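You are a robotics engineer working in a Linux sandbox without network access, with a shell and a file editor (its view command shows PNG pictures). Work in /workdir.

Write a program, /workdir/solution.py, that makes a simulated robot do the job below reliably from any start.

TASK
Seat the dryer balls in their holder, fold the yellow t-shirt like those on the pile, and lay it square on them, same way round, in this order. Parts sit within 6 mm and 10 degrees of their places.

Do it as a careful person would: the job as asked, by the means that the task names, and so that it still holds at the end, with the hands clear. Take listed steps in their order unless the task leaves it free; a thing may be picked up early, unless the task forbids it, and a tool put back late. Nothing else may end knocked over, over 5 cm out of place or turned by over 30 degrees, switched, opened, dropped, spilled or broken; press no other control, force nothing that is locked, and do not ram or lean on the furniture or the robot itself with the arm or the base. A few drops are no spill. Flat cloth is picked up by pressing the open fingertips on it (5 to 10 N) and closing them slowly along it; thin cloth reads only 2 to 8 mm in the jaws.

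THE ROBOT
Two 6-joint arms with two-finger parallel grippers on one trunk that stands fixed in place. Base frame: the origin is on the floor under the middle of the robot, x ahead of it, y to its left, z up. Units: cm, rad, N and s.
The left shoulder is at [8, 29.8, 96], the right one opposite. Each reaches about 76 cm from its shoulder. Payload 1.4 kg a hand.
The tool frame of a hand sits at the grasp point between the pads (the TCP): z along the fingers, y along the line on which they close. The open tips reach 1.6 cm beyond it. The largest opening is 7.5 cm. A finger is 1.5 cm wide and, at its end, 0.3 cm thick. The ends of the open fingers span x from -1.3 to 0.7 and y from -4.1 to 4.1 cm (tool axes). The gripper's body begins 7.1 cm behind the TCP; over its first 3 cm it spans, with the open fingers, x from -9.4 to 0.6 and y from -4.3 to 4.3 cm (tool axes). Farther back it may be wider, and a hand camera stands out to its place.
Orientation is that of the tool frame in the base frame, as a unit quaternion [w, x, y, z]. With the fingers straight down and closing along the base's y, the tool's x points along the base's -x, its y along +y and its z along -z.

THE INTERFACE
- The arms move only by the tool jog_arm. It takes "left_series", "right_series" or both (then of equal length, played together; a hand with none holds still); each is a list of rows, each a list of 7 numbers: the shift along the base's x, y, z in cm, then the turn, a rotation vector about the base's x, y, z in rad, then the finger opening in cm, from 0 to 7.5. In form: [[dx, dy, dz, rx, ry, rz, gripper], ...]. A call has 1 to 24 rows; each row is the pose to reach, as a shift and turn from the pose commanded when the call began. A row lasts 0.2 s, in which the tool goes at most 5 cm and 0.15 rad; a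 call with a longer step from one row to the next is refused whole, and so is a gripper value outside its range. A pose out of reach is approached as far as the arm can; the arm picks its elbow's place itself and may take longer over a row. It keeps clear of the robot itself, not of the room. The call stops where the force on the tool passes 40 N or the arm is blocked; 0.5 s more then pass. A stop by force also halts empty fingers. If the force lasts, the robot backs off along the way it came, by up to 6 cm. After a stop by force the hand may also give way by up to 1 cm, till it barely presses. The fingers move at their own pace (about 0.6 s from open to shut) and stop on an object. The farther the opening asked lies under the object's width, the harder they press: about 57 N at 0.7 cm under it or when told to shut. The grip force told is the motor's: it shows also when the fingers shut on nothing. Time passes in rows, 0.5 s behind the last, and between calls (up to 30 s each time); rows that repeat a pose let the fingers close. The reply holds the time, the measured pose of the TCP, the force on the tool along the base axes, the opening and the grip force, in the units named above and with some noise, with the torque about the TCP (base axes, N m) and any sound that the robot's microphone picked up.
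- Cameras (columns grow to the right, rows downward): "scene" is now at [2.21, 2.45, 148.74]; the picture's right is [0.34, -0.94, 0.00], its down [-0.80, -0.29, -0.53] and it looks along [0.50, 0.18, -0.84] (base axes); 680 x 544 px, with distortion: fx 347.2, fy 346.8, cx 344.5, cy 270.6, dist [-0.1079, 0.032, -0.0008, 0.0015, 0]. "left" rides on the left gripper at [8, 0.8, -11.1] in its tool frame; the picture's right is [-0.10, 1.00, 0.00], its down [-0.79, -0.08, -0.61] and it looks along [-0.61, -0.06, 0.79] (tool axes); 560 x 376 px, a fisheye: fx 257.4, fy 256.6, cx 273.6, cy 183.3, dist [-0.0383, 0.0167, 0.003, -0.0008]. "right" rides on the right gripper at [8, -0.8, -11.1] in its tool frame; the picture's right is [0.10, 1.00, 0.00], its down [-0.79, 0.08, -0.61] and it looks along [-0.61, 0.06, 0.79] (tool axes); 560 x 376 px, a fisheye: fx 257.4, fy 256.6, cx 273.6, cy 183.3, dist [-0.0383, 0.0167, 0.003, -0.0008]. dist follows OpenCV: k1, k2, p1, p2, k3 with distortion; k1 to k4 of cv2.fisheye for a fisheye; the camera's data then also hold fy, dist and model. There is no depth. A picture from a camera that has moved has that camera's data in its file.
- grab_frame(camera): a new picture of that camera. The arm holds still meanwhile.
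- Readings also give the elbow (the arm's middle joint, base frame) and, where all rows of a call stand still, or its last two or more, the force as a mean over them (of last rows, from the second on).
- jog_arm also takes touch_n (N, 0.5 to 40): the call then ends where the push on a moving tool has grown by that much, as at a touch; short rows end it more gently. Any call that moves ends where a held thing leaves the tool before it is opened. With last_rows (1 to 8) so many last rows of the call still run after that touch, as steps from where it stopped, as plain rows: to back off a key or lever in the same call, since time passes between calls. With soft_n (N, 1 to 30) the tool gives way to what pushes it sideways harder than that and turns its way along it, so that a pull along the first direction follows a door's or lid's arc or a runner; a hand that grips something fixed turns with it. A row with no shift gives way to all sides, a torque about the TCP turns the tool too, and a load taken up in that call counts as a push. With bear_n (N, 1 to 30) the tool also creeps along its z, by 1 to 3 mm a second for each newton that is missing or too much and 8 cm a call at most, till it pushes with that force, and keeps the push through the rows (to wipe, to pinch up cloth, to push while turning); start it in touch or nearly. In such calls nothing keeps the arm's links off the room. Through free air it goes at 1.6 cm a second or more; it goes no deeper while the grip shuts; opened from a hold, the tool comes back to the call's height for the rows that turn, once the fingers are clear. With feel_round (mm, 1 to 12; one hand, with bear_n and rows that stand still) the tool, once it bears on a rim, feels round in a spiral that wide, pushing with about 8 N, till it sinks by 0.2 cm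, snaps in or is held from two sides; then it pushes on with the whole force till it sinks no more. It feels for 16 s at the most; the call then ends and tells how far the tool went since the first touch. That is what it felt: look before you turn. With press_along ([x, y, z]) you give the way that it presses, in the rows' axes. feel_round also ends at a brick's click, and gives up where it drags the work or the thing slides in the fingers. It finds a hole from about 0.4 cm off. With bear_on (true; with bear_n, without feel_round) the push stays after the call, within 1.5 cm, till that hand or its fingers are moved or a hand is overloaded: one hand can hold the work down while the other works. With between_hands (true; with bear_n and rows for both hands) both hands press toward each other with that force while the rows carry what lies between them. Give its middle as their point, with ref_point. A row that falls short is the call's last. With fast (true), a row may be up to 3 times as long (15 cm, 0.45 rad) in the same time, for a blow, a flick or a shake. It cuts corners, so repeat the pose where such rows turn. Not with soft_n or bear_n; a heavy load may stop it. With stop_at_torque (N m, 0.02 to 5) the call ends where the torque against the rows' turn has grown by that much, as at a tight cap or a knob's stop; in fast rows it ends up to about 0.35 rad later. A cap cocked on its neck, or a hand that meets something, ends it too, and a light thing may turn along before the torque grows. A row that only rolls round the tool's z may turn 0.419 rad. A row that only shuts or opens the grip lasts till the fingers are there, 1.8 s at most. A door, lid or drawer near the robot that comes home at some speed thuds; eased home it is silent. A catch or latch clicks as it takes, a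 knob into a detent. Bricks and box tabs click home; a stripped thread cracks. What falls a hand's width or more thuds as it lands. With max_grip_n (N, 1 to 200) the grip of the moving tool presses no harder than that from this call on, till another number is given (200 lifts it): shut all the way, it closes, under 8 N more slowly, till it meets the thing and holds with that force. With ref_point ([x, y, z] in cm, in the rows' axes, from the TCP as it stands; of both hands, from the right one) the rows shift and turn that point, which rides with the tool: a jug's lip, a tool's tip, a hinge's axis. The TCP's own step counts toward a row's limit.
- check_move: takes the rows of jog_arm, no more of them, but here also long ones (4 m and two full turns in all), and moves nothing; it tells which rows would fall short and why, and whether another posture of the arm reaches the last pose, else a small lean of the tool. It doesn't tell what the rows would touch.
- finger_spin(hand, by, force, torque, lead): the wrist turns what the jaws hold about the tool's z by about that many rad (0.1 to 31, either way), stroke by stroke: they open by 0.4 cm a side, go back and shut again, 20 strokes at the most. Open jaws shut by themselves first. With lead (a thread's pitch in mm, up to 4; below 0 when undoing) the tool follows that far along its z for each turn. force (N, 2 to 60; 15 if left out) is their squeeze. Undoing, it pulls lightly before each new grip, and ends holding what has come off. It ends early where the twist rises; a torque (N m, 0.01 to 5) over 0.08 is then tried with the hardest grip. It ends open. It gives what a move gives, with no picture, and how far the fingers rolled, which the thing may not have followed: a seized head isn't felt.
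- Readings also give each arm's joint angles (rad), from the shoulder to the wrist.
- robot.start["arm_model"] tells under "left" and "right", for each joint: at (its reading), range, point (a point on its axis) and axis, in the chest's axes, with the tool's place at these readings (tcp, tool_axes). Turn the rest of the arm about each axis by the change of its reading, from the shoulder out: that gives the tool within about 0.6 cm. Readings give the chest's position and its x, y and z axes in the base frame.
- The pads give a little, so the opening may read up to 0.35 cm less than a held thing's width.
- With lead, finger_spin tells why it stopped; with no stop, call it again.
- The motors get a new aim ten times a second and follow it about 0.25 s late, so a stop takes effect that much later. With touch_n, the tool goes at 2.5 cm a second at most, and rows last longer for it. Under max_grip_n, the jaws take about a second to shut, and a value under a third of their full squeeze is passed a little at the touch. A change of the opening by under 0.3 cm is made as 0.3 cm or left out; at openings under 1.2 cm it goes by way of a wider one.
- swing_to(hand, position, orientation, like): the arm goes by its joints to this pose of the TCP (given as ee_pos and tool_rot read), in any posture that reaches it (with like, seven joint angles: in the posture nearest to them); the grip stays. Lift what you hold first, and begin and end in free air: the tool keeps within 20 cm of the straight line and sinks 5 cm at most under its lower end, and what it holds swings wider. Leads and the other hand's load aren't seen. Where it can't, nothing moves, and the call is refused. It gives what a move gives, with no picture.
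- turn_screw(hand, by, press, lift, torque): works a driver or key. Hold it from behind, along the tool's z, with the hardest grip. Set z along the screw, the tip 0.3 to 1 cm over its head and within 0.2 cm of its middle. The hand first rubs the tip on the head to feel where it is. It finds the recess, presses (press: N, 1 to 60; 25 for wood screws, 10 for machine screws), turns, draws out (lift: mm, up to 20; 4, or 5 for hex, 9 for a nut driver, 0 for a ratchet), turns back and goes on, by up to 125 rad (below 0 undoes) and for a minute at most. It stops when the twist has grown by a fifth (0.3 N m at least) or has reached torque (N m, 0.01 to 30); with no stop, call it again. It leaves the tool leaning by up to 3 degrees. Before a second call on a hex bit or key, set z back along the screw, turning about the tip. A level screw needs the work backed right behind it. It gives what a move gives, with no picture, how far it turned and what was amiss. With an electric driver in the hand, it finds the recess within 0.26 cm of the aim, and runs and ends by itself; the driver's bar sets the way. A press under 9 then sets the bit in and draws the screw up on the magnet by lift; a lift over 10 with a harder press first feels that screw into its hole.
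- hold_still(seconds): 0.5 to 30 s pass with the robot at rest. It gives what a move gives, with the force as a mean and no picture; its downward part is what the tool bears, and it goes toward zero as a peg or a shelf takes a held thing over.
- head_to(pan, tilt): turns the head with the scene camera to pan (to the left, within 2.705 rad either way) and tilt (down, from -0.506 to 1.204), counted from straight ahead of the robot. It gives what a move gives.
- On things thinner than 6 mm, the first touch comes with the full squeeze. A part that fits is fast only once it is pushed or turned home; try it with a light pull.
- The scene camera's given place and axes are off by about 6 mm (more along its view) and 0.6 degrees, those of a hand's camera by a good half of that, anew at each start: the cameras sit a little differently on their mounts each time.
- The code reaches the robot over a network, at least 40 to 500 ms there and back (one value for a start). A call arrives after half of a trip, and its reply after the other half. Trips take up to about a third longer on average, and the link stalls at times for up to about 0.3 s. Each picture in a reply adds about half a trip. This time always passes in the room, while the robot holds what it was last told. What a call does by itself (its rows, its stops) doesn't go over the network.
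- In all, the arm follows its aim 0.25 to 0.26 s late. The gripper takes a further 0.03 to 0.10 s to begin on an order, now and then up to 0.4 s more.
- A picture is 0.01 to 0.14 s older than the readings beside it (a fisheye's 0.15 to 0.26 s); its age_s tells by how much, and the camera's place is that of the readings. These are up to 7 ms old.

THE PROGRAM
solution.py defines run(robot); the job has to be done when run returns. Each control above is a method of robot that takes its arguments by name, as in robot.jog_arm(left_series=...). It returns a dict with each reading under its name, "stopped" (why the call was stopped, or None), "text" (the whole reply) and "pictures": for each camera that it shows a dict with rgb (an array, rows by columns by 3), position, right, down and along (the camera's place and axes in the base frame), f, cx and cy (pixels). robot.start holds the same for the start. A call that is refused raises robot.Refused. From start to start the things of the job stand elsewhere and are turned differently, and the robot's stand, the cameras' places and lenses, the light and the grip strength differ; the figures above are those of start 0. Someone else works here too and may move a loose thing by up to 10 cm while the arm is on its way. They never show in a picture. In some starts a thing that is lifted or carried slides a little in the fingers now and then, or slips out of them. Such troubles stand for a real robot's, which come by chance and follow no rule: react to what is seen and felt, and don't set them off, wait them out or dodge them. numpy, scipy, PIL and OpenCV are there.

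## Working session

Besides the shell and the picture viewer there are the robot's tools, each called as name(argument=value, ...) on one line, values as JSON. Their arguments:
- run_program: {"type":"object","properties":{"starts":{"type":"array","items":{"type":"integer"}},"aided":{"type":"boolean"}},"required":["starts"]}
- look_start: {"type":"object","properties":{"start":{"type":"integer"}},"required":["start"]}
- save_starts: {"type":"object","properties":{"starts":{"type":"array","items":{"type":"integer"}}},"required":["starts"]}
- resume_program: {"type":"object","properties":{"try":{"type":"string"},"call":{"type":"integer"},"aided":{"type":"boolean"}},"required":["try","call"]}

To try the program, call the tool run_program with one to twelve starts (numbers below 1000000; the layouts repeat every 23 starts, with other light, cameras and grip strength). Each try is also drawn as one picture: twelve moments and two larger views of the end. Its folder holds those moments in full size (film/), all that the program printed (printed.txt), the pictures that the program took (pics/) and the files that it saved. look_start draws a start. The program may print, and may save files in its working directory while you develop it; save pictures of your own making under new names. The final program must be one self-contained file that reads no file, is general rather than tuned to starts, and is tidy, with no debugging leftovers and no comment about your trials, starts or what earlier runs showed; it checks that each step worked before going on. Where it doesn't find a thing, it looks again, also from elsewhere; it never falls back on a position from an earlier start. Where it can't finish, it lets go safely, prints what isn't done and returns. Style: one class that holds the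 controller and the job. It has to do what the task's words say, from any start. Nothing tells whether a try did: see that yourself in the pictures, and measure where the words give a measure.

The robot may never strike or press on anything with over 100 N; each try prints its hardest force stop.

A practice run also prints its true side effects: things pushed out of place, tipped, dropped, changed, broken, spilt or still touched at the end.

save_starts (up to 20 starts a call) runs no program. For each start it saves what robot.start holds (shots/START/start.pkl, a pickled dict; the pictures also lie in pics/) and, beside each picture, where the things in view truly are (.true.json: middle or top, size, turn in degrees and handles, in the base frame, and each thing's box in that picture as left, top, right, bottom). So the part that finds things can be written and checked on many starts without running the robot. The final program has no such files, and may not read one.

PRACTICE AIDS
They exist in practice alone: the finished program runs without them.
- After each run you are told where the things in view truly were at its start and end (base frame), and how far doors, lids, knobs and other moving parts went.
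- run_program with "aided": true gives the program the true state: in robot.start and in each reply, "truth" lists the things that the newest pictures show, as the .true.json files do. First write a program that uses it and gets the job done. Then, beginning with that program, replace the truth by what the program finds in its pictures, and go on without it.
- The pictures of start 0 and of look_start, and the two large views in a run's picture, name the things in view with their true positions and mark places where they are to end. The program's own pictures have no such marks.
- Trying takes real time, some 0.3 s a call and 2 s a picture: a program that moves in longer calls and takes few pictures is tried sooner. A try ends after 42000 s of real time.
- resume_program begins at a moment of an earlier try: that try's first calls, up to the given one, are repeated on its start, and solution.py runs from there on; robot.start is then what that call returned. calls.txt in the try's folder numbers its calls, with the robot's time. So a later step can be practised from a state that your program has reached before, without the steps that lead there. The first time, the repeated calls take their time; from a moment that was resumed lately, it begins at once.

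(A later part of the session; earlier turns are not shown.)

```bash
cd /workdir; sed -n 1,262p src/d_job.py
```

```text
    # ------------------------------------------------------------------ the dryer balls

    def survey(self):
        """Finds the table, the holder and the pile."""
        self.park(*HANDS)
        self.look()
        self.edge = self.edge or self.search(self.find_table, 'the table')
        self.holder = self.search_beside('left', self.find_holder, 'the ball holder')
        self.pile = self.search_beside('right', self.find_pile, 'the pile')
        block = placed(grid(1, 0.125) * HOLDER_HALF, self.holder.centre, self.holder.yaw)
        stack = placed(grid(1, 0.25) * (9.5, 8.8), self.pile.centre, self.pile.yaw)
        self.obstacles = np.r_[level(block, SEATED_Z + BALL_RADIUS), level(stack, PILE_TOP)]
        note('SURVEY', self.now['t'], round(time.time() - self.t0), 'edge', self.edge, 'holder', self.holder.centre, self.holder.yaw, self.holder.score, 'pile', self.pile.centre, self.pile.yaw, self.pile.score)  #DBG

    def seat_balls(self):
        """Fills the holder's cups, looking at the table anew before each ball."""
        for _ in range(14):
            self.survey()
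            if not self.holder.empty:
                return
            if self.holds_ball('left') or self.fetch_ball():
                self.seat_ball(max(self.holder.empty, key=lambda k: distance('left', self.holder.cups[k])))
        raise RuntimeError('the balls do not stay in their holder')

    def fetch_ball(self):
        """Takes a loose ball in the left hand, or brings it nearer with the right one."""
        balls = self.search(self.find_loose_balls, 'a loose dryer ball')
        ball = min(balls, key=lambda b: distance('left', b))
        shirt = self.find_shirt(TABLE + 1)
        clutter = np.concatenate([self.obstacles[:, :2], *([] if shirt is None else [shirt.points[::20]]),
                                  *(b[:2] + grid(2, 2) for b in balls if b is not ball)])
        note('BALL', ball, 'of', len(balls), 'cups', self.holder.empty, self.ball_scores, self.ball_rest)  #DBG
        if distance('left', ball) < 56:
            return self.take_ball('left', ball, clutter)
        if self.take_ball('right', ball, clutter):
            spots = vec(self.edge + 22, 0) + grid(14, 2)
            room = norm(spots[:, None] - clutter).min(1)
            cost = np.maximum(distance('left', spots), distance('right', spots)) + 5 * np.maximum(0, 8 - room)
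            place = at(spots[cost.argmin()] + self.shift_of('right'), BALL_Z + 0.1)
            rot = self.grip_rot('right', place, azimuth('right', place))
            self.move({'right': self.travel('right', at(place, 86), rot)})
            self.set_ball_down('right', place, rot)
        return False

    @staticmethod
    def grip_rot(hand, place, yaw):
        rot = within_reach(hand, place - UP, orient(yaw))
        if rot is None:
            raise RuntimeError('a ball or its place is out of reach')
        return rot

    def holds_ball(self, hand):
        return self.aim[hand][2] == BALL_GRIP and self.opening(hand) > BALL_GRIP + 0.2

    def take_ball(self, hand, ball, clutter):
        """Grips the ball, with the fingers clear of the clutter round it, and lifts it."""
        def crowding(yaw):
            fingers = ball[:2] + np.outer([4.1, -4.1], perp(toward(yaw)))
            return 30 * max(0, 2.5 - norm(fingers[:, None] - clutter).min())

        facing = azimuth(hand, ball)
        yaw = min(facing + np.arange(-90, 91, 15), key=lambda y: crowding(y) + 0.2 * abs(y - facing))
        place = ball + at(self.shift_of(hand), 0)
        rot = self.grip_rot(hand, place, yaw)
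        self.move({hand: self.travel(hand, place + 11 * UP, rot, 7.5) + [self.pose(hand, place + 5 * UP, rot)]})
        seen = self.ball_in_view(self.look_from(hand), place)
        if seen is None:
            return False
        if norm(seen - place) < 3:
            self.learn_shift(hand, (seen - ball)[:2])
        tip = seen + rot.apply(BALL_TO_TIP)
        if not self.move({hand: [self.pose(hand, tip + 4 * UP, rot), self.pose(hand, tip, rot, None, 1.5)]}):
            return False
        note('  at ball', hand, self.tip(hand), 'want', tip, 'yaw', yaw - facing, 'tilt', tilt_of(rot), self.now[hand + '_contact_force'])  #DBG
        self.move({hand: [(tip, None, None)] + [(tip + 0.1 * k * UP, None, BALL_GRIP) for k in (1, 0, 1, 0)]
                   + [self.pose(hand, at(tip, 86), rot)]})
        note('  holding', self.opening(hand), self.now[hand + '_grip_force'])  #DBG
        return self.holds_ball(hand)

    def seat_ball(self, index):
        """Takes the ball over a cup, looks from the hand where the holder is, and sets the ball in."""
        cup = self.holder.cups[index] + self.shift_of('left')
        facing = azimuth('left', cup)
        askew = (self.holder.yaw - facing + 90) % 180 - 90
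        rot = self.grip_rot('left', at(cup, BALL_Z), facing + askew - np.clip(askew, -35, 35))
        self.move({'left': self.travel('left', at(cup, 86), rot) + [self.pose('left', at(cup, 81), rot)]})
        seen = self.holder_in_view(self.look_from('left')) if self.holds_ball('left') else None
        if seen is not None:
            self.set_ball_down('left', at(placed(CUPS[index], seen.centre, seen.yaw), SEATED_Z + 0.4), rot)

    def set_ball_down(self, hand, centre, rot):
        tip = centre + rot.apply(BALL_TO_TIP)
        self.move({hand: [self.pose(hand, tip + 3.5 * UP, rot), self.pose(hand, tip, rot, None, 1.2)]}, free=False)
        note('  down', self.tip(hand), 'want', tip, 'tilt', tilt_of(rot), self.now[hand + '_contact_force'], self.opening(hand))  #DBG
        self.move({hand: [(tip + 0.1 * k * UP, None, 6.5) for k in (1, 0, 1)]
                   + [self.pose(hand, at(tip, 86), rot, None, 3)]})

    # ------------------------------------------------------------------ spreading the shirt

    def choose_lane(self):
        """Where the shirt is to lie, collar toward the robot: the y of its middle, the x of its hem."""
        x, y = self.obstacles[:, :2].T

        def cost(place):
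            lane, hem = place
            gap = (abs(y - lane) - np.interp(hem - x, [-8, -2, 16.5, 20], [0, 17, 17, 23])).min()
            reach, overhang = np.hypot(hem - 7.5, 18 + abs(lane)), self.edge + SHIRT_LENGTH - hem
            return (4 * max(0, 1.0 - gap) + 0.3 * max(0, 5 - gap) + 0.04 * lane ** 2 + 0.6 * max(0, 63 - hem)
                    + np.interp(reach, (56, 63, 73), (0, 3, 45)) + np.interp(overhang, (0, 4, 14), (0, 1.5, 30)))

        self.lane, self.hem = min(itertools.product(np.arange(-20, 16.0), np.arange(58, 72.0)), key=cost)
        self.front = max(self.edge + 3.5, 28)
        note('LANE', self.lane, 'gap', (abs(y - self.lane) - np.interp(self.hem - x, [-8, -2, 16.5, 20], [0, 17, 17, 23])).min(), 'hem', self.hem, 'edge', self.edge, 'reach', np.hypot(self.hem - 7.5, 18 + abs(self.lane)))  #DBG

    def turn_heap(self):
        """Slides the heap into the lane, its sleeve to the left and its collar to the right."""
        goal = vec(self.front + 12, self.lane)
        for height in (2.1, 1.8, 1.6):
            centre = self.shirt.points.mean(0)
            turn = (235 - heading(self.heap_ends()[1] - centre) + 90) % 360 - 90
            note('HEAP', centre, 'turn', turn, 'goal', goal)  #DBG
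            if abs(turn) < 25 and norm(centre - goal) < 7:
                return
            hand = min(HANDS, key=lambda h: max(distance(h, centre), distance(h, goal)))
            ends = [at(point + self.shift_of(hand), TABLE + height) for point in (centre, goal)]
            turn = np.clip(1.15 * turn, -190, 190)
            yaw = (azimuth(hand, ends[0]) + azimuth(hand, ends[1]) - turn) / 2
            tilt = max(tilt_of(self.grip_rot(hand, end, y)) for end, y in zip(ends, (yaw, yaw + turn)))
            path = []
            for slid, turned in ((0, 0), (0.3, 0.1), (0.55, 0.35), (0.8, 0.65), (1, 1)):
                tip = ends[0] + slid * (ends[1] - ends[0])
                path.append(self.pose(hand, tip, leaning(tilt, azimuth(hand, tip)) * orient(yaw + turned * turn)))
            self.move({hand: self.travel(hand, ends[0] + 9 * UP, path[0][1], 7.5) + [(*path[0], 2.5)]})
            self.move({hand: path[1:] + [self.pose(hand, ends[1] + 9 * UP, path[-1][1])]})
            self.park(hand)
            self.look_at_shirt(TABLE + 1)

    def lay_out(self, spots, across, profile, yaws, away, width=3.5):
        """Lifts the shirt by two spots and lays it down along a profile of (x, z); tells if it held.

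        across gives each hand's distance to the left of the lane, away its move ahead and apart at the end.
        """
        routes = {hand: [at(spot, TABLE), at(spot, TABLE + 10)] + [vec(x, self.lane + y, z) for x, z in profile]
                  for hand, spot, y in zip(HANDS, spots, across)}
        note('LAY', spots, across)  #DBG
        poses = self.grasp(routes, dict(zip(HANDS, yaws)), width=width, span=60)
        if poses is None:
            return False
        if self.draw(poses, 0, None, 4.6):
            self.release(HANDS, (away[0], 0), away[1])
            return True
        self.draw({hand: [path[0], (path[0][0] - 8.5 * UP, path[0][1])] for hand, path in poses.items()}, 0, None, 3)
        self.release(HANDS)
        return False

    def shake_out_heap(self):
        """Lifts the heap by its sleeve and collar, so that it falls open."""
        self.look_at_shirt(TABLE + 1)
        self.turn_heap()
        sleeve, collar = self.heap_ends()
        spots = [self.inside(sleeve, 1.2), collar + 2 * unit(self.shirt.points.mean(0) - collar)]
        near = self.front
        far = min(near + 34, 67)
        profile = [(far - 7, 112), (far, 106), (0.44 * near + 0.56 * far, 86), (near, TABLE + 1.2)]
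        aside = np.clip(5 - self.room([(near + x, self.lane - 21) for x in (8, 16, 24)]).min(), 0, 4)
        return self.lay_out(spots, (aside + 9.5, aside - 9.5), profile, (30, 120), (-2, 2), width=4)

    def hang_by_sleeves(self, first):
        """Lifts the shirt by both sleeves and lays it down with the hem away from the robot."""
        outline = self.shirt.outline
        if first:
            beside = outline[norm(outline - self.outermost(outline, vec(-1.2, -1))) < 24]
            ends = [self.outermost(outline, vec(-1.2, 1)), self.outermost(beside, vec(0.3, -1))]
        else:
            ends = [self.outermost(outline, vec(-0.3, side)) for side in (1, -1)]
        spots = [self.inside(end, 1.0) for end in ends]
        across = (19.5 - np.maximum(0, norm(np.subtract(spots, ends)) - 2)) * (1, -1)
        near = self.front
        far = min(near + 29, 67)
        profile = [(far - 7, 107), (far, 102), (near + 16, 85), (near, TABLE + 1.0)]
        return self.lay_out(spots, across, profile, (-45, 45), (0, 2.5))

    def hang_by_hem(self):
        """Lifts the shirt by the corners of its hem and draws it out flat, away from the robot."""
        frame = self.shirt_frame()
        outline = self.shirt.outline[self.in_frame(frame, self.shirt.outline)[:, 0] < 9]
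        spots = [self.inside(self.outermost(outline, toward(frame.yaw + 180 + 45 * side), 0.2), 1.3)
                 for side in (1, -1)]
        near = max(self.hem - 44, 20)
        profile = [(near + 2, 114), (near, 104 if near < self.edge - 2 else 110),
                   (self.hem - 30, 96), (self.hem - 14, 83.5), (self.hem - 1, TABLE + 0.6)]
        half = min(norm(spots[0] - spots[1]) / 2 + 0.2, SHIRT_WIDTH / 2 - 0.8)
        return self.lay_out(spots, (half, -half), profile, (-75, 75), (1, 1), width=3.3)

    def side_edge(self, frame, hand, low, high):
        """How far the shirt reaches toward the hand's side between two distances from the hem."""
        a, b = self.in_frame(frame, self.shirt.points).T
        return (-SIDE[hand] * b[(a > low) & (a < high)]).max(initial=0)

    def stroke_sleeve(self, frame, side, extent):
        """Holds the shirt down with one hand while the other skims a curled sleeve outward."""
        mirror, across = vec(1, -SIDE[side]), OTHER[side]
        stroke = placed([(26.5, b) for b in np.arange(np.clip(2 * extent - 27, 6, 9), 22.5)] * mirror,
                        frame.origin, frame.yaw)
        stroke = stroke[np.cumsum(self.room(stroke) < 3.5) == 0]
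        note('STROKE', side, 'extent', extent, 'len', len(stroke))  #DBG
        if len(stroke) < 10:
            return
        anchor = at(placed((26.5, -6) * mirror, frame.origin, frame.yaw), TABLE)
        tips, rots = self.plan({side: level(stroke[[0, -1]], TABLE), across: [anchor] * 2},
                               {hand: frame.yaw - 180 - 75 * SIDE[hand] for hand in HANDS}, None, 30)
        targets = rots and self.touch_down(HANDS, tips, rots, 4.5)
        if targets:
            note('  touched', [(self.tip(h), self.now[h + '_contact_force']) for h in tips])  #DBG
            start, held = self.tip(side), self.tip(across)
            start[2] += np.interp(distance(side, start), (28, 40), (0.3, 0.1))  # a bent arm is stiffer
            end = start + at(stroke[-1] - stroke[0], 0)
            pressed = at(targets[across], held[2] - 1.6 * np.interp(distance(across, held), *PRESS_DEPTH))
            self.move({side: [(start + UP, None, None, 0.7), (start, None, None, 0.5),
                              self.clear_pose(side, end, rots[side][2], 2)],
                       across: [(pressed, None, None)] * 3}, free=False)
            note('  stroked', [(self.tip(h), self.now[h + '_contact_force']) for h in tips])  #DBG
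            self.move({side: [self.clear_pose(side, end + rise * UP, rots[side][2], 2.5) for rise in (3, 5, 7)],
                       across: [(pressed, None, None), (held + 1.5 * UP, None, None, 1.5), (held + 7 * UP, None, None)]})
        self.park(*HANDS)
        self.look_at_shirt()

    def lies_flat(self):
        """The shirt's axes if it lies spread and straight, else None."""
        frame = self.body_frame(HANDS) if self.shirt.area > 0.85 * SHIRT_AREA else None
        return frame if frame and frame.misfit < 0.43 and abs(frame.yaw - 180) < 15 else None

    def open_sleeves(self, frame):
        """Strokes out the sleeves that lie curled; tells if the shirt still lies flat."""
        for side in HANDS:
            extent = self.side_edge(frame, side, 24, 30)
            if extent < 18.9:
                self.stroke_sleeve(frame, side, extent)
                frame = self.lies_flat()
                if frame is None:
                    return False
        return True

    def spread_shirt(self):
        """Brings the shirt from its heap to lying flat in the lane."""
        last = None
        for _ in range(12):
            self.look_at_shirt()
            frame = self.lies_flat()
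            if frame and self.open_sleeves(frame):
                return
            if self.shirt.area < 0.4 * SHIRT_AREA:
                last = 'heap' if self.shake_out_heap() else None
            elif frame or last == 'sleeves':
                last = 'hem' if self.hang_by_hem() else 'sleeves'
            else:
                last = 'sleeves' if self.hang_by_sleeves(first=last == 'heap') else last
        raise RuntimeError('the t-shirt does not come to lie flat')

    # ------------------------------------------------------------------ folding the shirt
```

```bash
cd /workdir; sed -n 263,556p src/d_job.py
```

```text
    def fold_spots(self, frame, side):
        """Where that side's hand pinches the hem's corner, and the other one the sleeve."""
        spots = self.shirt.xy[self.shirt.depth > 1.4]
        a, b = (self.in_frame(frame, spots) * (1, -SIDE[side])).T
        hindrance = 3 * np.maximum(0, 3.5 - self.room(spots)) + 3 * np.maximum(0, self.edge + 2.5 - spots[:, 0])
        corner = 0.7 * a - b + 1.5 * np.maximum(0, distance(side, spots) - 63)
        sleeve = 0.4 * abs(a - 28.5) - b + 3 * np.maximum(0, distance(OTHER[side], spots) - 63.5)
        return {side: spots[(corner + hindrance).argmin()], OTHER[side]: spots[(sleeve + hindrance).argmin()]}

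    def fold_routes(self, frame, side, spots, lines):
        """Each hand's way over the fold line. The sleeve's has three more points, to where it waits."""
        mirror, routes = vec(1, -SIDE[side]), {}
        for hand, spot in spots.items():
            a, b = self.in_frame(frame, spot) * mirror
            if hand == side:
                end = min(2 * lines[hand] + 3.2 - b, b - 6)
                route = arc(b, end, 4, (35, 80, 130)) + [(end, 1.8)]
            else:
                end = min(2 * lines[hand] + 7 - b, lines[hand] - 4, b - 6)
                wait = np.clip(b - 8.5, end + 2, 12.5)
                route = arc(b, wait, 5.2, (45, 105)) + [(wait, 2.8)]
                route += [(min(y, wait - 0.5), z) for y, z in arc(b, end, 6.2, (80, 110, 140))] + [(end, 2.6)]
            routes[hand] = [at(placed((a, y) * mirror, frame.origin, frame.yaw), TABLE + z) for y, z in [(b, 0)] + route]
            note('SIDE', side, hand, a, b, end, 'r', distance(hand, spot))  #DBG
        return routes

    def draw_fold_in(self, frame, side, poses, lines):
        """Watches a side's fold, and draws each hand on until the fold lies on that hand's line.

        A pinch drags the whole shirt a little; its other edge shows by how much.
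        """
        inward, stations = at(placed((0, SIDE[side]), 0, frame.yaw), 0), np.arange(6, 33, 2)
        for limit in (4, 2.5):
            a, b = self.yellow_in(frame)
            dragged = frame.other_edge - (SIDE[side] * b[abs(a - 4) < 3]).max(initial=0)
            edges = vec(*((-SIDE[side] * b[abs(a - station) < 1]).max(initial=0) for station in stations))
            edges -= dragged if abs(dragged) < 3.5 else 1
            seen = edges > max(np.percentile(edges, 75) - 2.5, 4)
            note('  fold edge', edges, 'dragged', dragged, [self.tip(h) for h in poses])  #DBG
            if seen.sum() < 6:
                return
            fold = np.polyfit(stations[seen], edges[seen], 1)
            more = {hand: np.clip(2 * (np.polyval(fold, 4 if hand == side else 28) - line), 0, limit)
                    for hand, line in lines.items() if hand in poses}
            note('  more', more, lines)  #DBG
            if max(more.values()) < 0.8:
                return
            poses = {hand: [(path[-1][0] + more[hand] * inward, path[-1][1])] for hand, path in poses.items()}
            if not self.draw(poses, 0, None, 1.5):
                return

    def fold_side(self, frame, side, lines):
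        """Folds one side in to the hands' lines. The sleeve is first turned out of the other arm's way."""
        across, inward = OTHER[side], placed((0, SIDE[side]), 0, frame.yaw)
        spots = {hand: spot for hand, spot in self.fold_spots(frame, side).items() if hand in lines}
        routes = self.fold_routes(frame, side, spots, lines)
        together = {hand: route[-5:] for hand, route in routes.items()}
        tips, rots = self.plan(together, {hand: azimuth(hand, route[0]) for hand, route in together.items()}, None, 30)
        if rots is None:
            return
        poses = {}
        if across in lines:
            lifted = self.grasp({across: routes[across][:4]}, {across: azimuth(across, spots[across])}, width=3.2)
            if lifted is None:
                return
            sleeve = list(zip(tips[across][1:-1] - tips[across][1] + lifted[across][-1][0], rots[across][1:-1]))
            self.draw({across: lifted[across][:-1] + sleeve[:1]}, 0, None, 3)
            poses[across] = sleeve[1:]
        if side in lines and self.holds_cloth(poses):
            poses.update(self.take_hold({side: spots[side]}, tips, rots, 3.2) or {})
        if self.holds_cloth(lines) and self.draw(poses, 0, None, 2.5):
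            self.draw_fold_in(frame, side, poses, lines)
        if poses:
            self.release(poses, 2.5 * inward, brush=True)

    def bring_near(self, frame, hand, spot, gap):
        """Slides the shirt toward a hand that cannot reach a spot on it, up to that gap from other things."""
        way = vec(0, SIDE[hand])
        far, *holds = placed([spot, (28, 4), (5, -1)] * vec(1, -SIDE[hand]), frame.origin, frame.yaw)
        leading, gone = self.shirt.outline[(self.shirt.outline - frame.origin) @ way > 0], 0
        while distance(hand, far + gone * way) > 61 and self.room(leading + gone * way).min() > gap:
            gone += 0.5
        if gone > 1 and distance(hand, far) > 63.5:
            spots = dict(zip((hand, OTHER[hand]), holds))
            self.slide(spots, {h: azimuth(h, hold) for h, hold in spots.items()}, gone * way)
            self.look_at_shirt()

    def fold_sides(self):
        """Folds both sides in, so that a straight strip is left. The second makes up for the first's error."""
        order = HANDS if self.lane < 0 else HANDS[::-1]
        for k, (side, farthest, gap) in enumerate(zip(order, ((3.5, 12.3), (28.5, -20.5)), (1, 2.5))):
            self.bring_near(self.body_frame(order[k:]), order[0], farthest, gap)
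            frame = self.body_frame(order[k:])
            parts, lines = {side: (1, 7), OTHER[side]: (24, 32)}, {side: HEM_LINE, OTHER[side]: SLEEVE_LINE}
            frame.other_edge = self.side_edge(frame, OTHER[side], *parts[side])
            for hand in HANDS if k else ():
                lines[hand] += np.clip(0.7 * (lines[hand] - self.side_edge(frame, OTHER[side], *parts[hand])), -1.2, 1.2)
            for _ in range(3):
                self.fold_side(frame, side, lines)
                self.look_at_shirt()
                note('  edges', vec(*(self.side_edge(frame, side, k - 1, k + 1) for k in range(2, 33, 2))), vec(*(self.side_edge(frame, OTHER[side], k - 1, k + 1) for k in (2, 9, 18, 28))))  #DBG
                dragged = frame.other_edge - self.side_edge(frame, OTHER[side], *parts[side])
                excess = {hand: self.side_edge(frame, side, *parts[hand]) - dragged - line for hand, line in lines.items()}
                note('  excess', excess)  #DBG
                lines = {hand: line for hand, line in lines.items() if excess[hand] > 2}
                if not lines:
                    break
            if max(excess.values()) > 4:
                raise RuntimeError('a side of the t-shirt does not fold in')

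    def shoulder_spots(self, frame):
        """Where to pinch the strip on either side of its collar: far enough apart for both hands."""
        left, right = (self.side_edge(frame, hand, frame.length - 7, frame.length - 4) for hand in HANDS)
        half, spots = np.clip((left + right) / 2 - 1.7, 5.0, 7.0), {}
        for hand in HANDS:
            line = placed([(a, (right - left) / 2 - SIDE[hand] * half) for a in frame.length - np.arange(0, 4, 0.1)],
                          frame.origin, frame.yaw)
            depths = self.depth_in_shirt(line)
            spots[hand] = line[np.argmax(depths >= min(0.1, depths.max()))] - 2.4 * toward(frame.yaw)
        return spots

    def fold_in_half(self, frame):
        """Lifts the strip by its shoulders, draws it nearer, and lays them over on the hem."""
        nearest = frame.origin[0] - max(frame.length, SHIRT_LENGTH) + 2.8
        short = max(self.edge + 3.6, 26.5) - nearest
        if short > 0:
            spots = {hand: placed((14, -5.8 * SIDE[hand]), frame.origin, frame.yaw) for hand in HANDS}
            yaws = {hand: frame.yaw - 180 - 55 * SIDE[hand] for hand in HANDS}
            return self.slide(spots, yaws, -min(short + 1.5, 12) * toward(frame.yaw))
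        pull = max(0, min(frame.origin[0] - 57, nearest - 24, frame.origin[0] - self.edge - 23))
        routes, spots = {}, self.shoulder_spots(frame)
        for hand, spot in spots.items():
            start, b = self.in_frame(frame, spot)
            end = pull + frame.length - start
            route = [(start + min(pull, 1.5) - 0.5, 4), (start + pull - 2.2, 7)]
            route += arc(start + pull, end, 10, (60, 90, 120, 150)) + [(end, 2.6)]
            taut = b - SIDE[hand] * np.linspace(0.6, 1.3, len(route))
            routes[hand] = [at(spot, TABLE)] + [at(placed((a, y), frame.origin, frame.yaw), TABLE + z)
                                                for (a, z), y in zip(route, taut)]
            note('HALF', hand, frame.length, 'pull', pull, start, b)  #DBG
        poses = self.grasp(routes, {hand: frame.yaw - 180 - 75 * SIDE[hand] for hand in HANDS}, None, 4.2, 15)
        if poses is None:
            return None
        if self.draw(poses, 0, 2, 3.5):
            a, b = self.yellow_in(frame)
            hem = self.hem_line(a, b)
            corners = np.percentile(b[a < hem + 4], (1, 99))
            note('  hem', hem - pull, corners)  #DBG
            middle = self.in_frame(frame, (spots['left'] + spots['right']) / 2)[1]
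            offset = np.clip((hem - pull, corners.mean() - middle - 0.2), -3, 3)
            self.draw(poses, 2, None, 3.5, placed(offset, 0, frame.yaw))
        return self.release(HANDS, (4, 0), 1, brush=True)

    def fold_shirt(self):
        self.choose_lane()
        self.spread_shirt()
        self.fold_sides()
        for _ in range(4):
            self.fold_in_half(self.axis_frame())
            self.look_at_shirt(TABLE + 0.8)
            self.packet_frame(0)  #DBG
            if np.ptp(self.shirt.points[:, 0]) < 28:
                return
        raise RuntimeError('the t-shirt does not fold in half')

    # ------------------------------------------------------------------ the pile

    def corner_of_fold(self, packet, side, centre):
        """A spot in a corner of the fold, its place with the shirt's middle at centre, and the way to that."""
        spot = self.inside(placed(vec(-packet.length, SIDE[side] * packet.width) / 2, packet.origin, packet.yaw), 1.1)
        goal = placed(self.in_frame(packet, spot), centre, self.pile.yaw)
        return spot, goal, unit(centre - goal)

    @staticmethod
    def landing(goal, back):
        """The last points of a corner's way down onto the pile."""
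        return [at(goal + k * back, PILE_TOP + z) for k, z in ((4.5, 7.5), (1.5, 3), (0, 1.5))]

    def look_at_stack(self):
        """The folded shirt on the pile, with how far it lies off and askew."""
        self.look_at_shirt(PILE_TOP + 1.2)
        packet = self.packet_frame(self.pile.yaw)
        packet.off, packet.askew = packet.origin - self.pile.centre, packet.yaw - self.pile.yaw
        note('WATCH', placed(packet.off, 0, -self.pile.yaw), packet.askew, packet.length, packet.width)  #DBG
        return packet

    def drag_onto_pile(self, packet):
        """Lifts the folded shirt by the right corner of its fold and draws it onto the pile.

        It aims a little short of the place, since pulling can only bring the shirt nearer to a corner.
        """
        pile = self.pile
        spot, goal, back = self.corner_of_fold(packet, 'right', placed((1.7, 0.3), pile.centre, pile.yaw))
        first, turn = heading(spot - packet.origin), wrap(pile.yaw - packet.yaw)
        points, headings, gone = towing_path(
            spot, first, goal + 6.3 * back, first + turn,
            lambda p: (distance('right', p) < 68.5) & (p[:, 0] < self.edge + TABLE_DEPTH - 7))
        points[:, 0] = np.minimum(points[:, 0], self.edge + TABLE_DEPTH - 5)
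        heights = np.minimum(np.interp(gone, (0, 6, 14), (4.5, 9, 15)), np.interp(gone[-1] - gone, (22, 32), (14.5, 13)))
        route = [at(spot, TABLE), *level(points, TABLE + heights), *self.landing(goal, back)]
        turns = [about_z(angle - first) for angle in (first, *headings)] + [about_z(turn)] * 3
        note('DRAG', spot, goal, 'turn', turn, 'lift', 14.5)  #DBG
        poses = self.grasp({'right': route}, {'right': wrap(first + 90)}, turns, width=4, roll=6)
        if poses is None:
            return False
        held = self.draw(poses, 0, None, 2.5) and self.square_on_pile(poses, back)
        self.release(['right'], -1.5 * back, brush=True)
        return held

    @staticmethod
    def correction(packet, back):
        """The move of a corner that draws the shirt on along its diagonal and turns it square."""
        return np.clip(15 * np.radians(packet.askew), -3, 3) * perp(back) - np.clip(packet.off @ back, -1, 4.5) * back

    def square_on_pile(self, poses, back):
        """Looks how the held shirt lies on the pile, and lifts, draws and lays its corner till it is square."""
        moved = np.zeros(2)
        for _ in range(3):
            packet = self.look_at_stack()
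            if packet.off @ back < 0.7 and abs(packet.askew) < 3.5:
                break
            moved += self.correction(packet, back)
            if not self.draw(poses, -3, None, 2, moved):
                return False
        return True

    def gain_of_pull(self, packet, side):
        """How much nearer to its place the shirt's outline would come by a pull at that corner."""
        back = toward(self.pile.yaw - 45 * SIDE[side])
        rest = packet.off - np.clip(packet.off @ back, 0, 4.5) * back + 0.11 * packet.askew * perp(back)
        return norm(packet.off) + 0.25 * abs(packet.askew) - norm(rest)

    def pull_into_place(self, packet, side):
        """Pulls the shirt on the pile by one corner of its fold."""
        spot, _, back = self.corner_of_fold(packet, side, self.pile.centre)
        goal, facing = spot + self.correction(packet, back), azimuth('right', spot)
        note('PULL', side, spot, goal)  #DBG
        poses = self.grasp({'right': [at(spot, PILE_TOP), *self.landing(goal, back)]},
                           {'right': facing + (heading(back) - facing) % 180 - 90}, None, 3.3, 45)
        if poses is not None:
            self.draw(poses, 0, None, 2)
            self.release(['right'], -1.5 * back, brush=True)

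    def stack_shirt(self):
        """Draws the folded shirt onto the pile, and pulls at its corners till it lies square."""
        self.seat_balls()  # finds the pile anew, and makes sure that the balls are still in place
        for yaw in (0, self.pile.yaw / 2, self.pile.yaw / 2):
            self.look_at_shirt(TABLE + 1.2)
            packet = self.packet_frame(yaw)
            if norm(packet.origin - self.pile.centre) < 15 or self.drag_onto_pile(packet):
                break
        packet = self.look_at_stack()
        for _ in range(3):
            side = max(HANDS, key=lambda corner: self.gain_of_pull(packet, corner))
            if self.gain_of_pull(packet, side) < 1.35 or norm(packet.off) > 18:
                break
            self.pull_into_place(packet, side)
            packet = self.look_at_stack()
        note('RESULT', placed(packet.off, 0, -self.pile.yaw), packet.askew, packet.length, packet.width)  #DBG
        if norm(packet.off) > 2.5 or abs(packet.askew) > 10 or max(packet.length, packet.width) > 23:
            raise RuntimeError('the t-shirt does not lie square on the pile')

    # ------------------------------------------------------------------ the whole job

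    def let_go(self):
        """Sets down what the hands still hold and takes them away."""
        for hand in HANDS:
            if self.holds_ball(hand):
                place = vec(self.edge + 8, 15 * SIDE[hand], BALL_Z + 0.1)
                rot = orient(azimuth(hand, place))
                self.move({hand: self.travel(hand, at(place, 86), rot)})
                self.set_ball_down(hand, place, rot)
        self.move({hand: [(None, None, 6.5)] * 3 for hand in HANDS})
        self.park(*HANDS)

    def run(self):
        steps = [('seat the dryer balls', self.seat_balls), ('fold the t-shirt', self.fold_shirt),
                 ('lay it on the pile', self.stack_shirt)]
        self.now = self.robot.head_to(pan=0.0, tilt=HEAD_TILT)
        steps = trial(self, steps)  #DBG
        for done, (_, step) in enumerate(steps):
            try:
                step()
            except (RuntimeError, ValueError, IndexError, self.robot.Refused) as trouble:
                self.let_go()
                print(f'Not done: {", ".join(name for name, _ in steps[done:])}; {trouble}.')
                note('FAILED', trouble)  #DBG
                return
        print('Done.')


def trial(job, steps): return steps  #DBG
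def run(robot):
    LaundryJob(robot).run()
```

```bash
cd /workdir; cat src/b_move.py
```

```text
class LaundryJob:
    """The robot's controller and the job it does."""

    def __init__(self, robot):
        self.robot, self.now = robot, robot.start
        self.aim = {hand: (self.tip(hand), self.rot(hand), min(self.opening(hand), 7.5)) for hand in HANDS}
        self.sag = {hand: np.zeros(3) for hand in HANDS}  # reading less command
        self.shift = {}  # for each hand: reading less place in the scene picture
        self.wide = set()  # hands that rest far out to the side
        self.obstacles = np.empty((0, 3))
        self.scene = self.edge = self.holder = self.pile = self.shirt = self.lane = self.hem = self.front = None
        self.t0 = time.time()  #DBG

    # ------------------------------------------------------------------ moving

    def rot(self, hand):
        return Rot.from_quat(np.roll(self.now[hand + '_tool_rot'], -1))

    def tip(self, hand):
        return self.now[hand + '_ee_pos'] + self.rot(hand).apply(TIP)

    def opening(self, hand):
        return self.now[hand + '_opening']

    def shift_of(self, hand):
        """The hand's known offset from the scene picture, or else the other hand's."""
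        return self.shift.get(hand, next(iter(self.shift.values()), np.zeros(2)))

    def learn_shift(self, hand, seen):
        self.shift[hand] = 0.4 * self.shift.get(hand, seen) + 0.6 * seen

    def series(self, poses):
        """The rows of jog_arm for each hand's poses."""
        rows = {hand + '_series': [] for hand in poses}
        for hand, path in poses.items():
            origin, turn = self.aim[hand][0] - self.aim[hand][1].apply(TIP), np.zeros(3)
            for tip, rot, grip in path:
                short = (rot * self.aim[hand][1].inv()).as_rotvec()
                turn = min(short, short - 2 * np.pi * unit(short), key=lambda way: norm(way - turn))
                rows[hand + '_series'].append(np.r_[tip - rot.apply(TIP) - origin, turn, grip].tolist())
        return rows

    def steps(self, paths, speed):
        """The way points, cut into steps that fit a row and keep the hands in time."""
        poses = {hand: [self.aim[hand]] for hand in paths}
        for stage in zip(*paths.values()):
            legs, count = {}, 1
            for hand, (tip, rot, grip, *pace) in zip(paths, stage):
                start = poses[hand][-1]
                way = np.zeros(3) if tip is None else tip - self.sag[hand] - start[0]
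                turn = np.zeros(3) if rot is None else (rot * start[1].inv()).as_rotvec()
                legs[hand] = start, way, turn, start[2] if grip is None else grip
                count = max(count, int(np.ceil(max(norm(way) / min(speed, *pace, 4.7), norm(turn) / 0.14))))
            for hand, (start, way, turn, grip) in legs.items():
                poses[hand] += [(start[0] + way * k, Rot.from_rotvec(turn * k) * start[1], grip)
                                for k in np.arange(1, count + 1) / count]
        return {hand: path[1:] for hand, path in poses.items()}

    def move(self, paths, speed=4.7, free=True):
        """Takes the hands through their way points (tip, rot, opening[, speed]); None keeps a value.

        free tells that the hands end in the air. Returns False if they ran into something or lost the cloth.
        """
        poses = self.steps(paths, speed)
        while any(poses.values()):
            part = {hand: path[:24] for hand, path in poses.items()}
            self.now = self.robot.jog_arm(**self.series(part))
            done, stopped = len(part[next(iter(part))]), self.now['stopped']
            if stopped:
                done = 1 + np.argmin(sum(norm([pose[0] for pose in path] - self.tip(hand))
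                                         for hand, path in part.items()))
            self.aim.update({hand: path[done - 1] for hand, path in part.items()})
            poses = {hand: path[done:] for hand, path in poses.items()}
            if stopped or any('reach' in key for key in self.now):
                note('  STOPPED', self.now['t'], stopped, [(k, v) for k, v in self.now.items() if 'reach' in k], [self.tip(h) for h in paths])  #DBG
                for hand in paths:
                    self.aim[hand] = (self.tip(hand) - self.sag[hand], self.rot(hand), self.aim[hand][2])
                if stopped and ('left the' not in stopped or min(map(self.opening, paths)) < 0.1):
                    return False
                poses = self.steps({hand: [(tip + self.sag[hand], rot, grip) for tip, rot, grip in path]
                                    for hand, path in poses.items()}, 4.7)
        for hand in paths if free else ():
            tip, rot, grip = self.aim[hand]
            self.sag[hand] = self.tip(hand) - tip
            if (self.rot(hand) * rot.inv()).magnitude() > 0.1:
                note('  ROT OFF', hand, (self.rot(hand) * rot.inv()).magnitude())  #DBG
                self.aim[hand] = (tip, self.rot(hand), grip)
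        return True

    @staticmethod
    def pose(hand, tip, rot, opening=None, *speed):
        """A way point that is tilted further where reach needs it, and clear of the trunk."""
        tilted = within_reach(hand, tip, rot) if posture(hand, tip, rot)[0] < 0.03 else None
        rot = rot if tilted is None else tilted
        return (tip + vec(max(0, 1.3 - trunk_gap(tip, rot)), 0, 0), rot, opening, *speed)

    def travel(self, hand, tip, rot, opening=None, start=None):
        """Way points round the shoulder to a pose in the air, which keep the wrist off its stop."""
        first, last = (vec(azimuth(hand, point), distance(hand, point), point[2],
                           *(about_z(-azimuth(hand, point)) * turned * DOWN.inv()).as_rotvec())
                       for point, turned, *_ in (start or self.aim[hand], (tip, rot)))
        points = []
        for angle, radius, z, *turn in first + np.outer([1 / 3, 2 / 3], last - first):
            between = at(shoulder(hand)[:2] + max(radius, 24) * toward(angle), max(z, min(max(first[2], last[2]), 90)))
            points.append(self.pose(hand, between, about_z(angle) * Rot.from_rotvec(turn) * DOWN))
        return points + [self.pose(hand, tip, rot, opening)]

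    def park(self, *hands):
        """Lifts the hands and takes them out of the scene camera's way; one by one if they meet."""
        for group in [hands] + [[hand] for hand in hands * 2]:
            paths = {}
            for hand in group:
                rest = vec(12, 48 * SIDE[hand], 100) if hand in self.wide else vec(19, 42 * SIDE[hand], 100)
                if norm(self.tip(hand) - rest) > 4:
                    lifted = self.pose(hand, at(self.tip(hand), max(self.tip(hand)[2], 86)), self.aim[hand][1])
                    paths[hand] = [lifted] + self.travel(hand, rest, orient(azimuth(hand, rest), 9), start=lifted)
            if paths:
                if group is not hands: note('  PARK AGAIN', group, self.tip(group[0]))  #DBG
                self.move(paths)

    def room(self, points):
        """How far the points lie from the holder and the pile."""
        return cKDTree(self.obstacles[:, :2]).query(points)[0]

    def headroom(self, tip, rot):
        """How far the gripper's body and camera stay above the table and what stands on it."""
        corners = tip + rot.apply(BULK)
        near = norm(corners[:, None, :2] - self.obstacles[:, :2]) < 3
        return np.min(corners[:, 2] - np.max(near * self.obstacles[:, 2], axis=1, initial=TABLE))

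    def clear_pose(self, hand, tip, rot, *speed):
        """A way point that is in reach, raised where the gripper's bulk needs it."""
        rise = max(0, 1.2 - self.headroom(*self.pose(hand, tip, rot)[:2]))
        return self.pose(hand, tip + rise * UP, rot, None, *speed)

    def stances(self, hand, tips, yaw, turns, span):
        """Ways to hold a hand along the tips, each as cost, orientations and points on the arm.

        tips[1] is where it takes hold; turns tells how the held thing has turned at each tip.
        """
        found = []
        airborne = bool(tips[1][2] > TABLE + 2)
        tilts = (0, 10, 20, 28, 36, 43) + (50,) * airborne
        for swing, tilt in itertools.product(range(-span, span + 1, 15), tilts):
            first = orient(yaw + swing, tilt)
            if posture(hand, tips[1], first)[0] < 0.04 or trunk_gap(tips[1], first) < 1:
                continue
            rots = [first if k == 1 else within_reach(hand, tip, turn * first)
                    for k, (tip, turn) in enumerate(zip(tips, turns))]
            if all(rot is not None for rot in rots):
                margins, bodies = zip(*(posture(hand, *pose) for pose in zip(tips, rots)))
                low = np.maximum(0, 1.2 + 0.8 * (tips[:, 2] < TABLE + 1.5) - vec(*map(self.headroom, tips, rots)))
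                cost = abs(swing) + (0.01 if airborne else 0.04) * tilt ** 2
                cost += 300 * max(0, 0.1 - min(margins)) + 25 * low[1] + 20 * low.max()
                found.append((cost, rots, np.array(bodies)))
        return found

    def choose_stance(self, tips, yaws, turns, span):
        """The best orientations along each hand's tips that are in reach and keep the arms apart."""
        ranked = []
        for choice in itertools.product(*(self.stances(h, tips[h], yaws[h], turns, span) for h in tips)):
            apart = norm(choice[0][2][:, :, None] - choice[-1][2][:, None]) - ARM_RADII[:, None] - ARM_RADII
            gap = apart.min() if len(choice) == 2 else 99
            ranked.append((sum(stance[0] for stance in choice) + 15 * max(0, 4.5 - gap), gap, choice))
        narrowest = -1
        for cost, gap, choice in sorted(ranked, key=lambda entry: entry[0]):
            if gap < narrowest:
                continue
            rots = {hand: stance[1] for hand, stance in zip(tips, choice)}
            ways = {h: self.travel(h, tips[h][0], rots[h][0])
                    + [self.pose(h, *pose) for pose in zip(tips[h][1:], rots[h][1:])] for h in tips}
            rows = self.series({h: [(*pose[:2], 4) for pose in way] for h, way in ways.items()})
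            verdict = self.robot.check_move(**rows)['text']
            if 'short' not in verdict:
                note('  stance', [(round(heading(-r[1].apply([1, 0, 0]))), round(tilt_of(r[1])), round(tilt_of(r[-2]))) for r in rots.values()], 'gap', gap, 'cost', cost)  #DBG
                return rots
            note('   refused, gap', gap, 'cost', cost, verdict[:300])  #DBG
            narrowest = gap + 0.5 if len(choice) == 2 else 0
        note('  NO STANCE', [t[1] for t in tips.values()])  #DBG
        return None

    # ------------------------------------------------------------------ handling cloth

    def plan(self, routes, yaws, turns, span):
        """Each hand's tips and orientations along its route, with a pose in the air at either end."""
        tips = {hand: np.array([route[0] + 8 * UP, *route, route[-1] + 7 * UP]) + at(self.shift_of(hand), 0)
                for hand, route in routes.items()}
        for hand, path in tips.items():
            path[:, 2] += np.interp(distance(hand, path), *DROOP)
        turns = turns or [Rot.identity()] * len(routes[next(iter(routes))])
        return tips, self.choose_stance(tips, yaws, [turns[0], *turns, turns[-1]], span)

    def touch_down(self, hands, tips, rots, width):
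        """Takes the open hands to their first spots and down, until each lags behind: it touches.

        Returns where they were sent last, or None if they did not get there.
        """
        self.move({hand: self.travel(hand, tips[hand][0], rots[hand][0], width)
                   + [(tips[hand][1] + 3 * UP, rots[hand][1], width, 3.5)]
                   for hand in hands})
        if max(norm(self.tip(hand) - tips[hand][1] - 3 * UP) for hand in hands) > 4:
            note('  NOT THERE', [self.tip(h) for h in hands])  #DBG
            return None
        targets = {hand: tips[hand][1] + (0.012 * tilt_of(rots[hand][1]) - 0.9) * UP for hand in hands}
        self.move({hand: [(target + 1.4 * UP, None, None, 1.5), (target, None, None, 0.7)]
                   for hand, target in targets.items()}, free=False)
        for _ in range(4):
            hovering = [hand for hand in targets if self.tip(hand)[2] - targets[hand][2] < 0.5]
            if not hovering:
                break
            targets.update({hand: targets[hand] - 0.8 * UP for hand in hovering})
            self.move({hand: [(targets[hand], None, None, 0.7)] for hand in hovering}, free=False)
        return targets

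    def slide(self, spots, yaws, way):
        """Presses the open fingertips on the cloth at the spots, and slides it over the table."""
        tips, rots = self.plan({hand: [at(spot, TABLE), at(spot + way, TABLE)] for hand, spot in spots.items()},
                               yaws, None, 30)
        note('SLIDE', spots, way)  #DBG
        if rots and self.touch_down(spots, tips, rots, 4):
            note('  touched', [(self.tip(h), self.now[h + '_contact_force']) for h in spots])  #DBG
            paths, goals, aims = {}, {hand: self.tip(hand) + at(way, 0) for hand in spots}, {}
            for hand, goal in goals.items():
                first, last = 0.7 * np.interp(distance(hand, tips[hand][1:3]), *PRESS_DEPTH)
                aims[hand] = goal - last * UP
                paths[hand] = [(self.tip(hand) - first * UP, None, None, 0.7), (aims[hand], rots[hand][2], None, 1.2)]
            for _ in range(3):
                self.move(paths, free=False)
                lags = {hand: at(goal - self.tip(hand), 0) for hand, goal in goals.items()}
                note('  slid', lags, [(self.now[h + '_contact_force'], round(self.tip(h)[2], 1)) for h in spots])  #DBG
                if max(map(norm, lags.values())) < 0.6:
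                    break
                aims = {hand: aims[hand] + np.clip(lags[hand], -2, 2) for hand in spots}
                paths = {hand: [(aim, None, None, 1.2)] for hand, aim in aims.items()}
            self.move({hand: [(goal + 0.3 * UP, None, None, 1), (goal + 2 * UP, None, None, 1.5),
                              (goal + 7 * UP, rots[hand][3], None)] for hand, goal in goals.items()})
        self.park(*spots)

    def pinch(self, spots, tips, rots, width, firmer=0.0):
        """Presses the open fingertips on the cloth at the spots and closes them along it.

        Returns by how much each hand had to be moved from its planned tip to get there.
        """
        targets = self.touch_down(spots, tips, rots, width)
        if targets is None:
            return {}
        paths, offsets = {}, {}
        for hand, spot in spots.items():
            seen, tilt = self.seen_shift(hand), tilt_of(rots[hand][1])
            if seen is not None and tilt < 15:
                self.learn_shift(hand, seen)
            shift, out = self.shift_of(hand), unit(rots[hand][1].apply(UP)[:2])
            if seen is not None:  # the lower the camera is, the less it tells of distance
                shift = seen - np.interp(tilt, (25, 40), (0, 1)) * ((seen - shift) @ out) * out
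            goal = spot[:2] + shift + 0.6 * min(1, tilt / 20) * out
            offsets[hand] = at(goal - tips[hand][1][:2], 0.6 * np.clip(self.tip(hand)[2] - tips[hand][1][2], -1, 1))
            skid = 0.015 * tilt * toward(azimuth(hand, goal))
            touch = at(targets[hand][:2] + goal - skid - self.tip(hand)[:2], self.tip(hand)[2])
            note('  touch', hand, self.tip(hand), 'target', targets[hand], 'goal', goal, self.now[hand + '_contact_force'])  #DBG
            pressed = touch - (np.interp(distance(hand, goal), *PRESS_DEPTH) + firmer) * UP
            paths[hand] = [(at(targets[hand], touch[2] + 1.2), None, None), (touch + 1.2 * UP, None, None, 1),
                           (touch + 0.4 * UP, None, None), (pressed + 0.3 * UP, None, None, 0.8)]
            closing = [*np.arange(width - 0.8, 1.2, -0.8), 0, 0, 0]
            paths[hand] += [(pressed - 0.2 * (k % 2) * UP, None, gap) for k, gap in enumerate(closing)]
        self.move(paths, free=False)
        for hand in spots: note('  closed', hand, self.now['t'], self.tip(hand), self.now[hand + '_contact_force'], self.opening(hand))  #DBG
        return offsets

    def holds_cloth(self, hands):
        return all(self.aim[hand][2] == 0 and 0.08 < self.opening(hand) < 2.5 for hand in hands)

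    def rolled(self, rot, spot, angle):
        """The orientation rolled so that the outer finger stands lower, and no edge slips under it."""
        closing = unit(rot.apply((0, 1, 0))[:2])
        inward = max(closing, -closing, key=lambda way: self.depth_in_shirt(spot + 1.5 * way[None])[0])
        return leaning(angle, heading(inward)) * rot

    def take_hold(self, spots, tips, rots, width, roll=0):
        """Pinches the cloth at the spots; deeper in it, firmer and more rolled where that fails.

        Returns each hand's poses along the rest of its tips, or None if the cloth was not caught.
        """
        offsets, missed = {}, spots
        for again in (0, 1):
            grips = {hand: (rots[hand][0], self.rolled(rots[hand][1], spot, roll + 6 * again))
                     for hand, spot in missed.items()}
            offsets.update(self.pinch(missed, tips, grips, width, 0.5 * again))
            missed = {hand: self.inside(spot, self.depth_in_shirt(spot[None])[0] + 0.6)
                      for hand, spot in spots.items() if not self.holds_cloth([hand])}
            if not missed:
                return {hand: list(zip(tips[hand][2:-1] + offsets[hand], rots[hand][2:-1])) for hand in spots}
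            if again or not offsets:
                break
            self.move({hand: [(self.tip(hand) + 3 * UP, None, None, 1.5)] for hand in missed})
        self.release(spots)
        return None

    def grasp(self, routes, yaws, turns=None, width=3.5, span=30, roll=0):
        """Takes hold of the cloth at the start of each hand's route; returns what take_hold does."""
        tips, rots = self.plan(routes, yaws, turns, span)
        spots = {hand: route[0][:2] for hand, route in routes.items()}
        return rots and self.take_hold(spots, tips, rots, width, roll)

    def draw(self, poses, first, last, speed, offset=(0, 0)):
        """Takes the cloth through a slice of the poses, moved by the offset; tells if it is still held."""
        paths = {hand: [self.clear_pose(hand, tip + at(offset, 0), rot) for tip, rot in path[first:last]]
                 for hand, path in poses.items()}
        for path in paths.values() if last is None else ():
            path[-1] += (0.7 * speed,)
        held = self.move(paths, speed, free=False) and self.holds_cloth(poses)
        note('  drawn', held, self.now['t'], [(self.tip(h), self.opening(h), self.now[h + '_contact_force']) for h in poses])  #DBG
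        return held

    def release(self, hands, away=(0, 0), apart=0.0, brush=False):
        """Lets go of the cloth and parks the hands, which first move that way and apart.

        With brush they do so before they rise, and so unroll the end that they held.
        """
        paths = {}
        for hand in hands:
            tip, rot = self.aim[hand][0] + self.sag[hand], self.aim[hand][1]
            tip[2] = max(tip[2], self.tip(hand)[2] - 0.2)
            aside = vec(away[0], away[1] + SIDE[hand] * apart, 0)
            if brush:
                paths[hand] = [(tip, None, 2.0)] * 3 + [self.clear_pose(hand, tip + aside, rot, 1.5)]
            else:
                paths[hand] = [(tip + 0.2 * k * UP, None, 3.0) for k in (1, 2, 3)]
            paths[hand] += [self.clear_pose(hand, tip + rise * UP + aside, rot, pace)
                            for rise, pace in ((2, 2), (7, 3.5))]
        self.move(paths)
        self.park(*hands)
```

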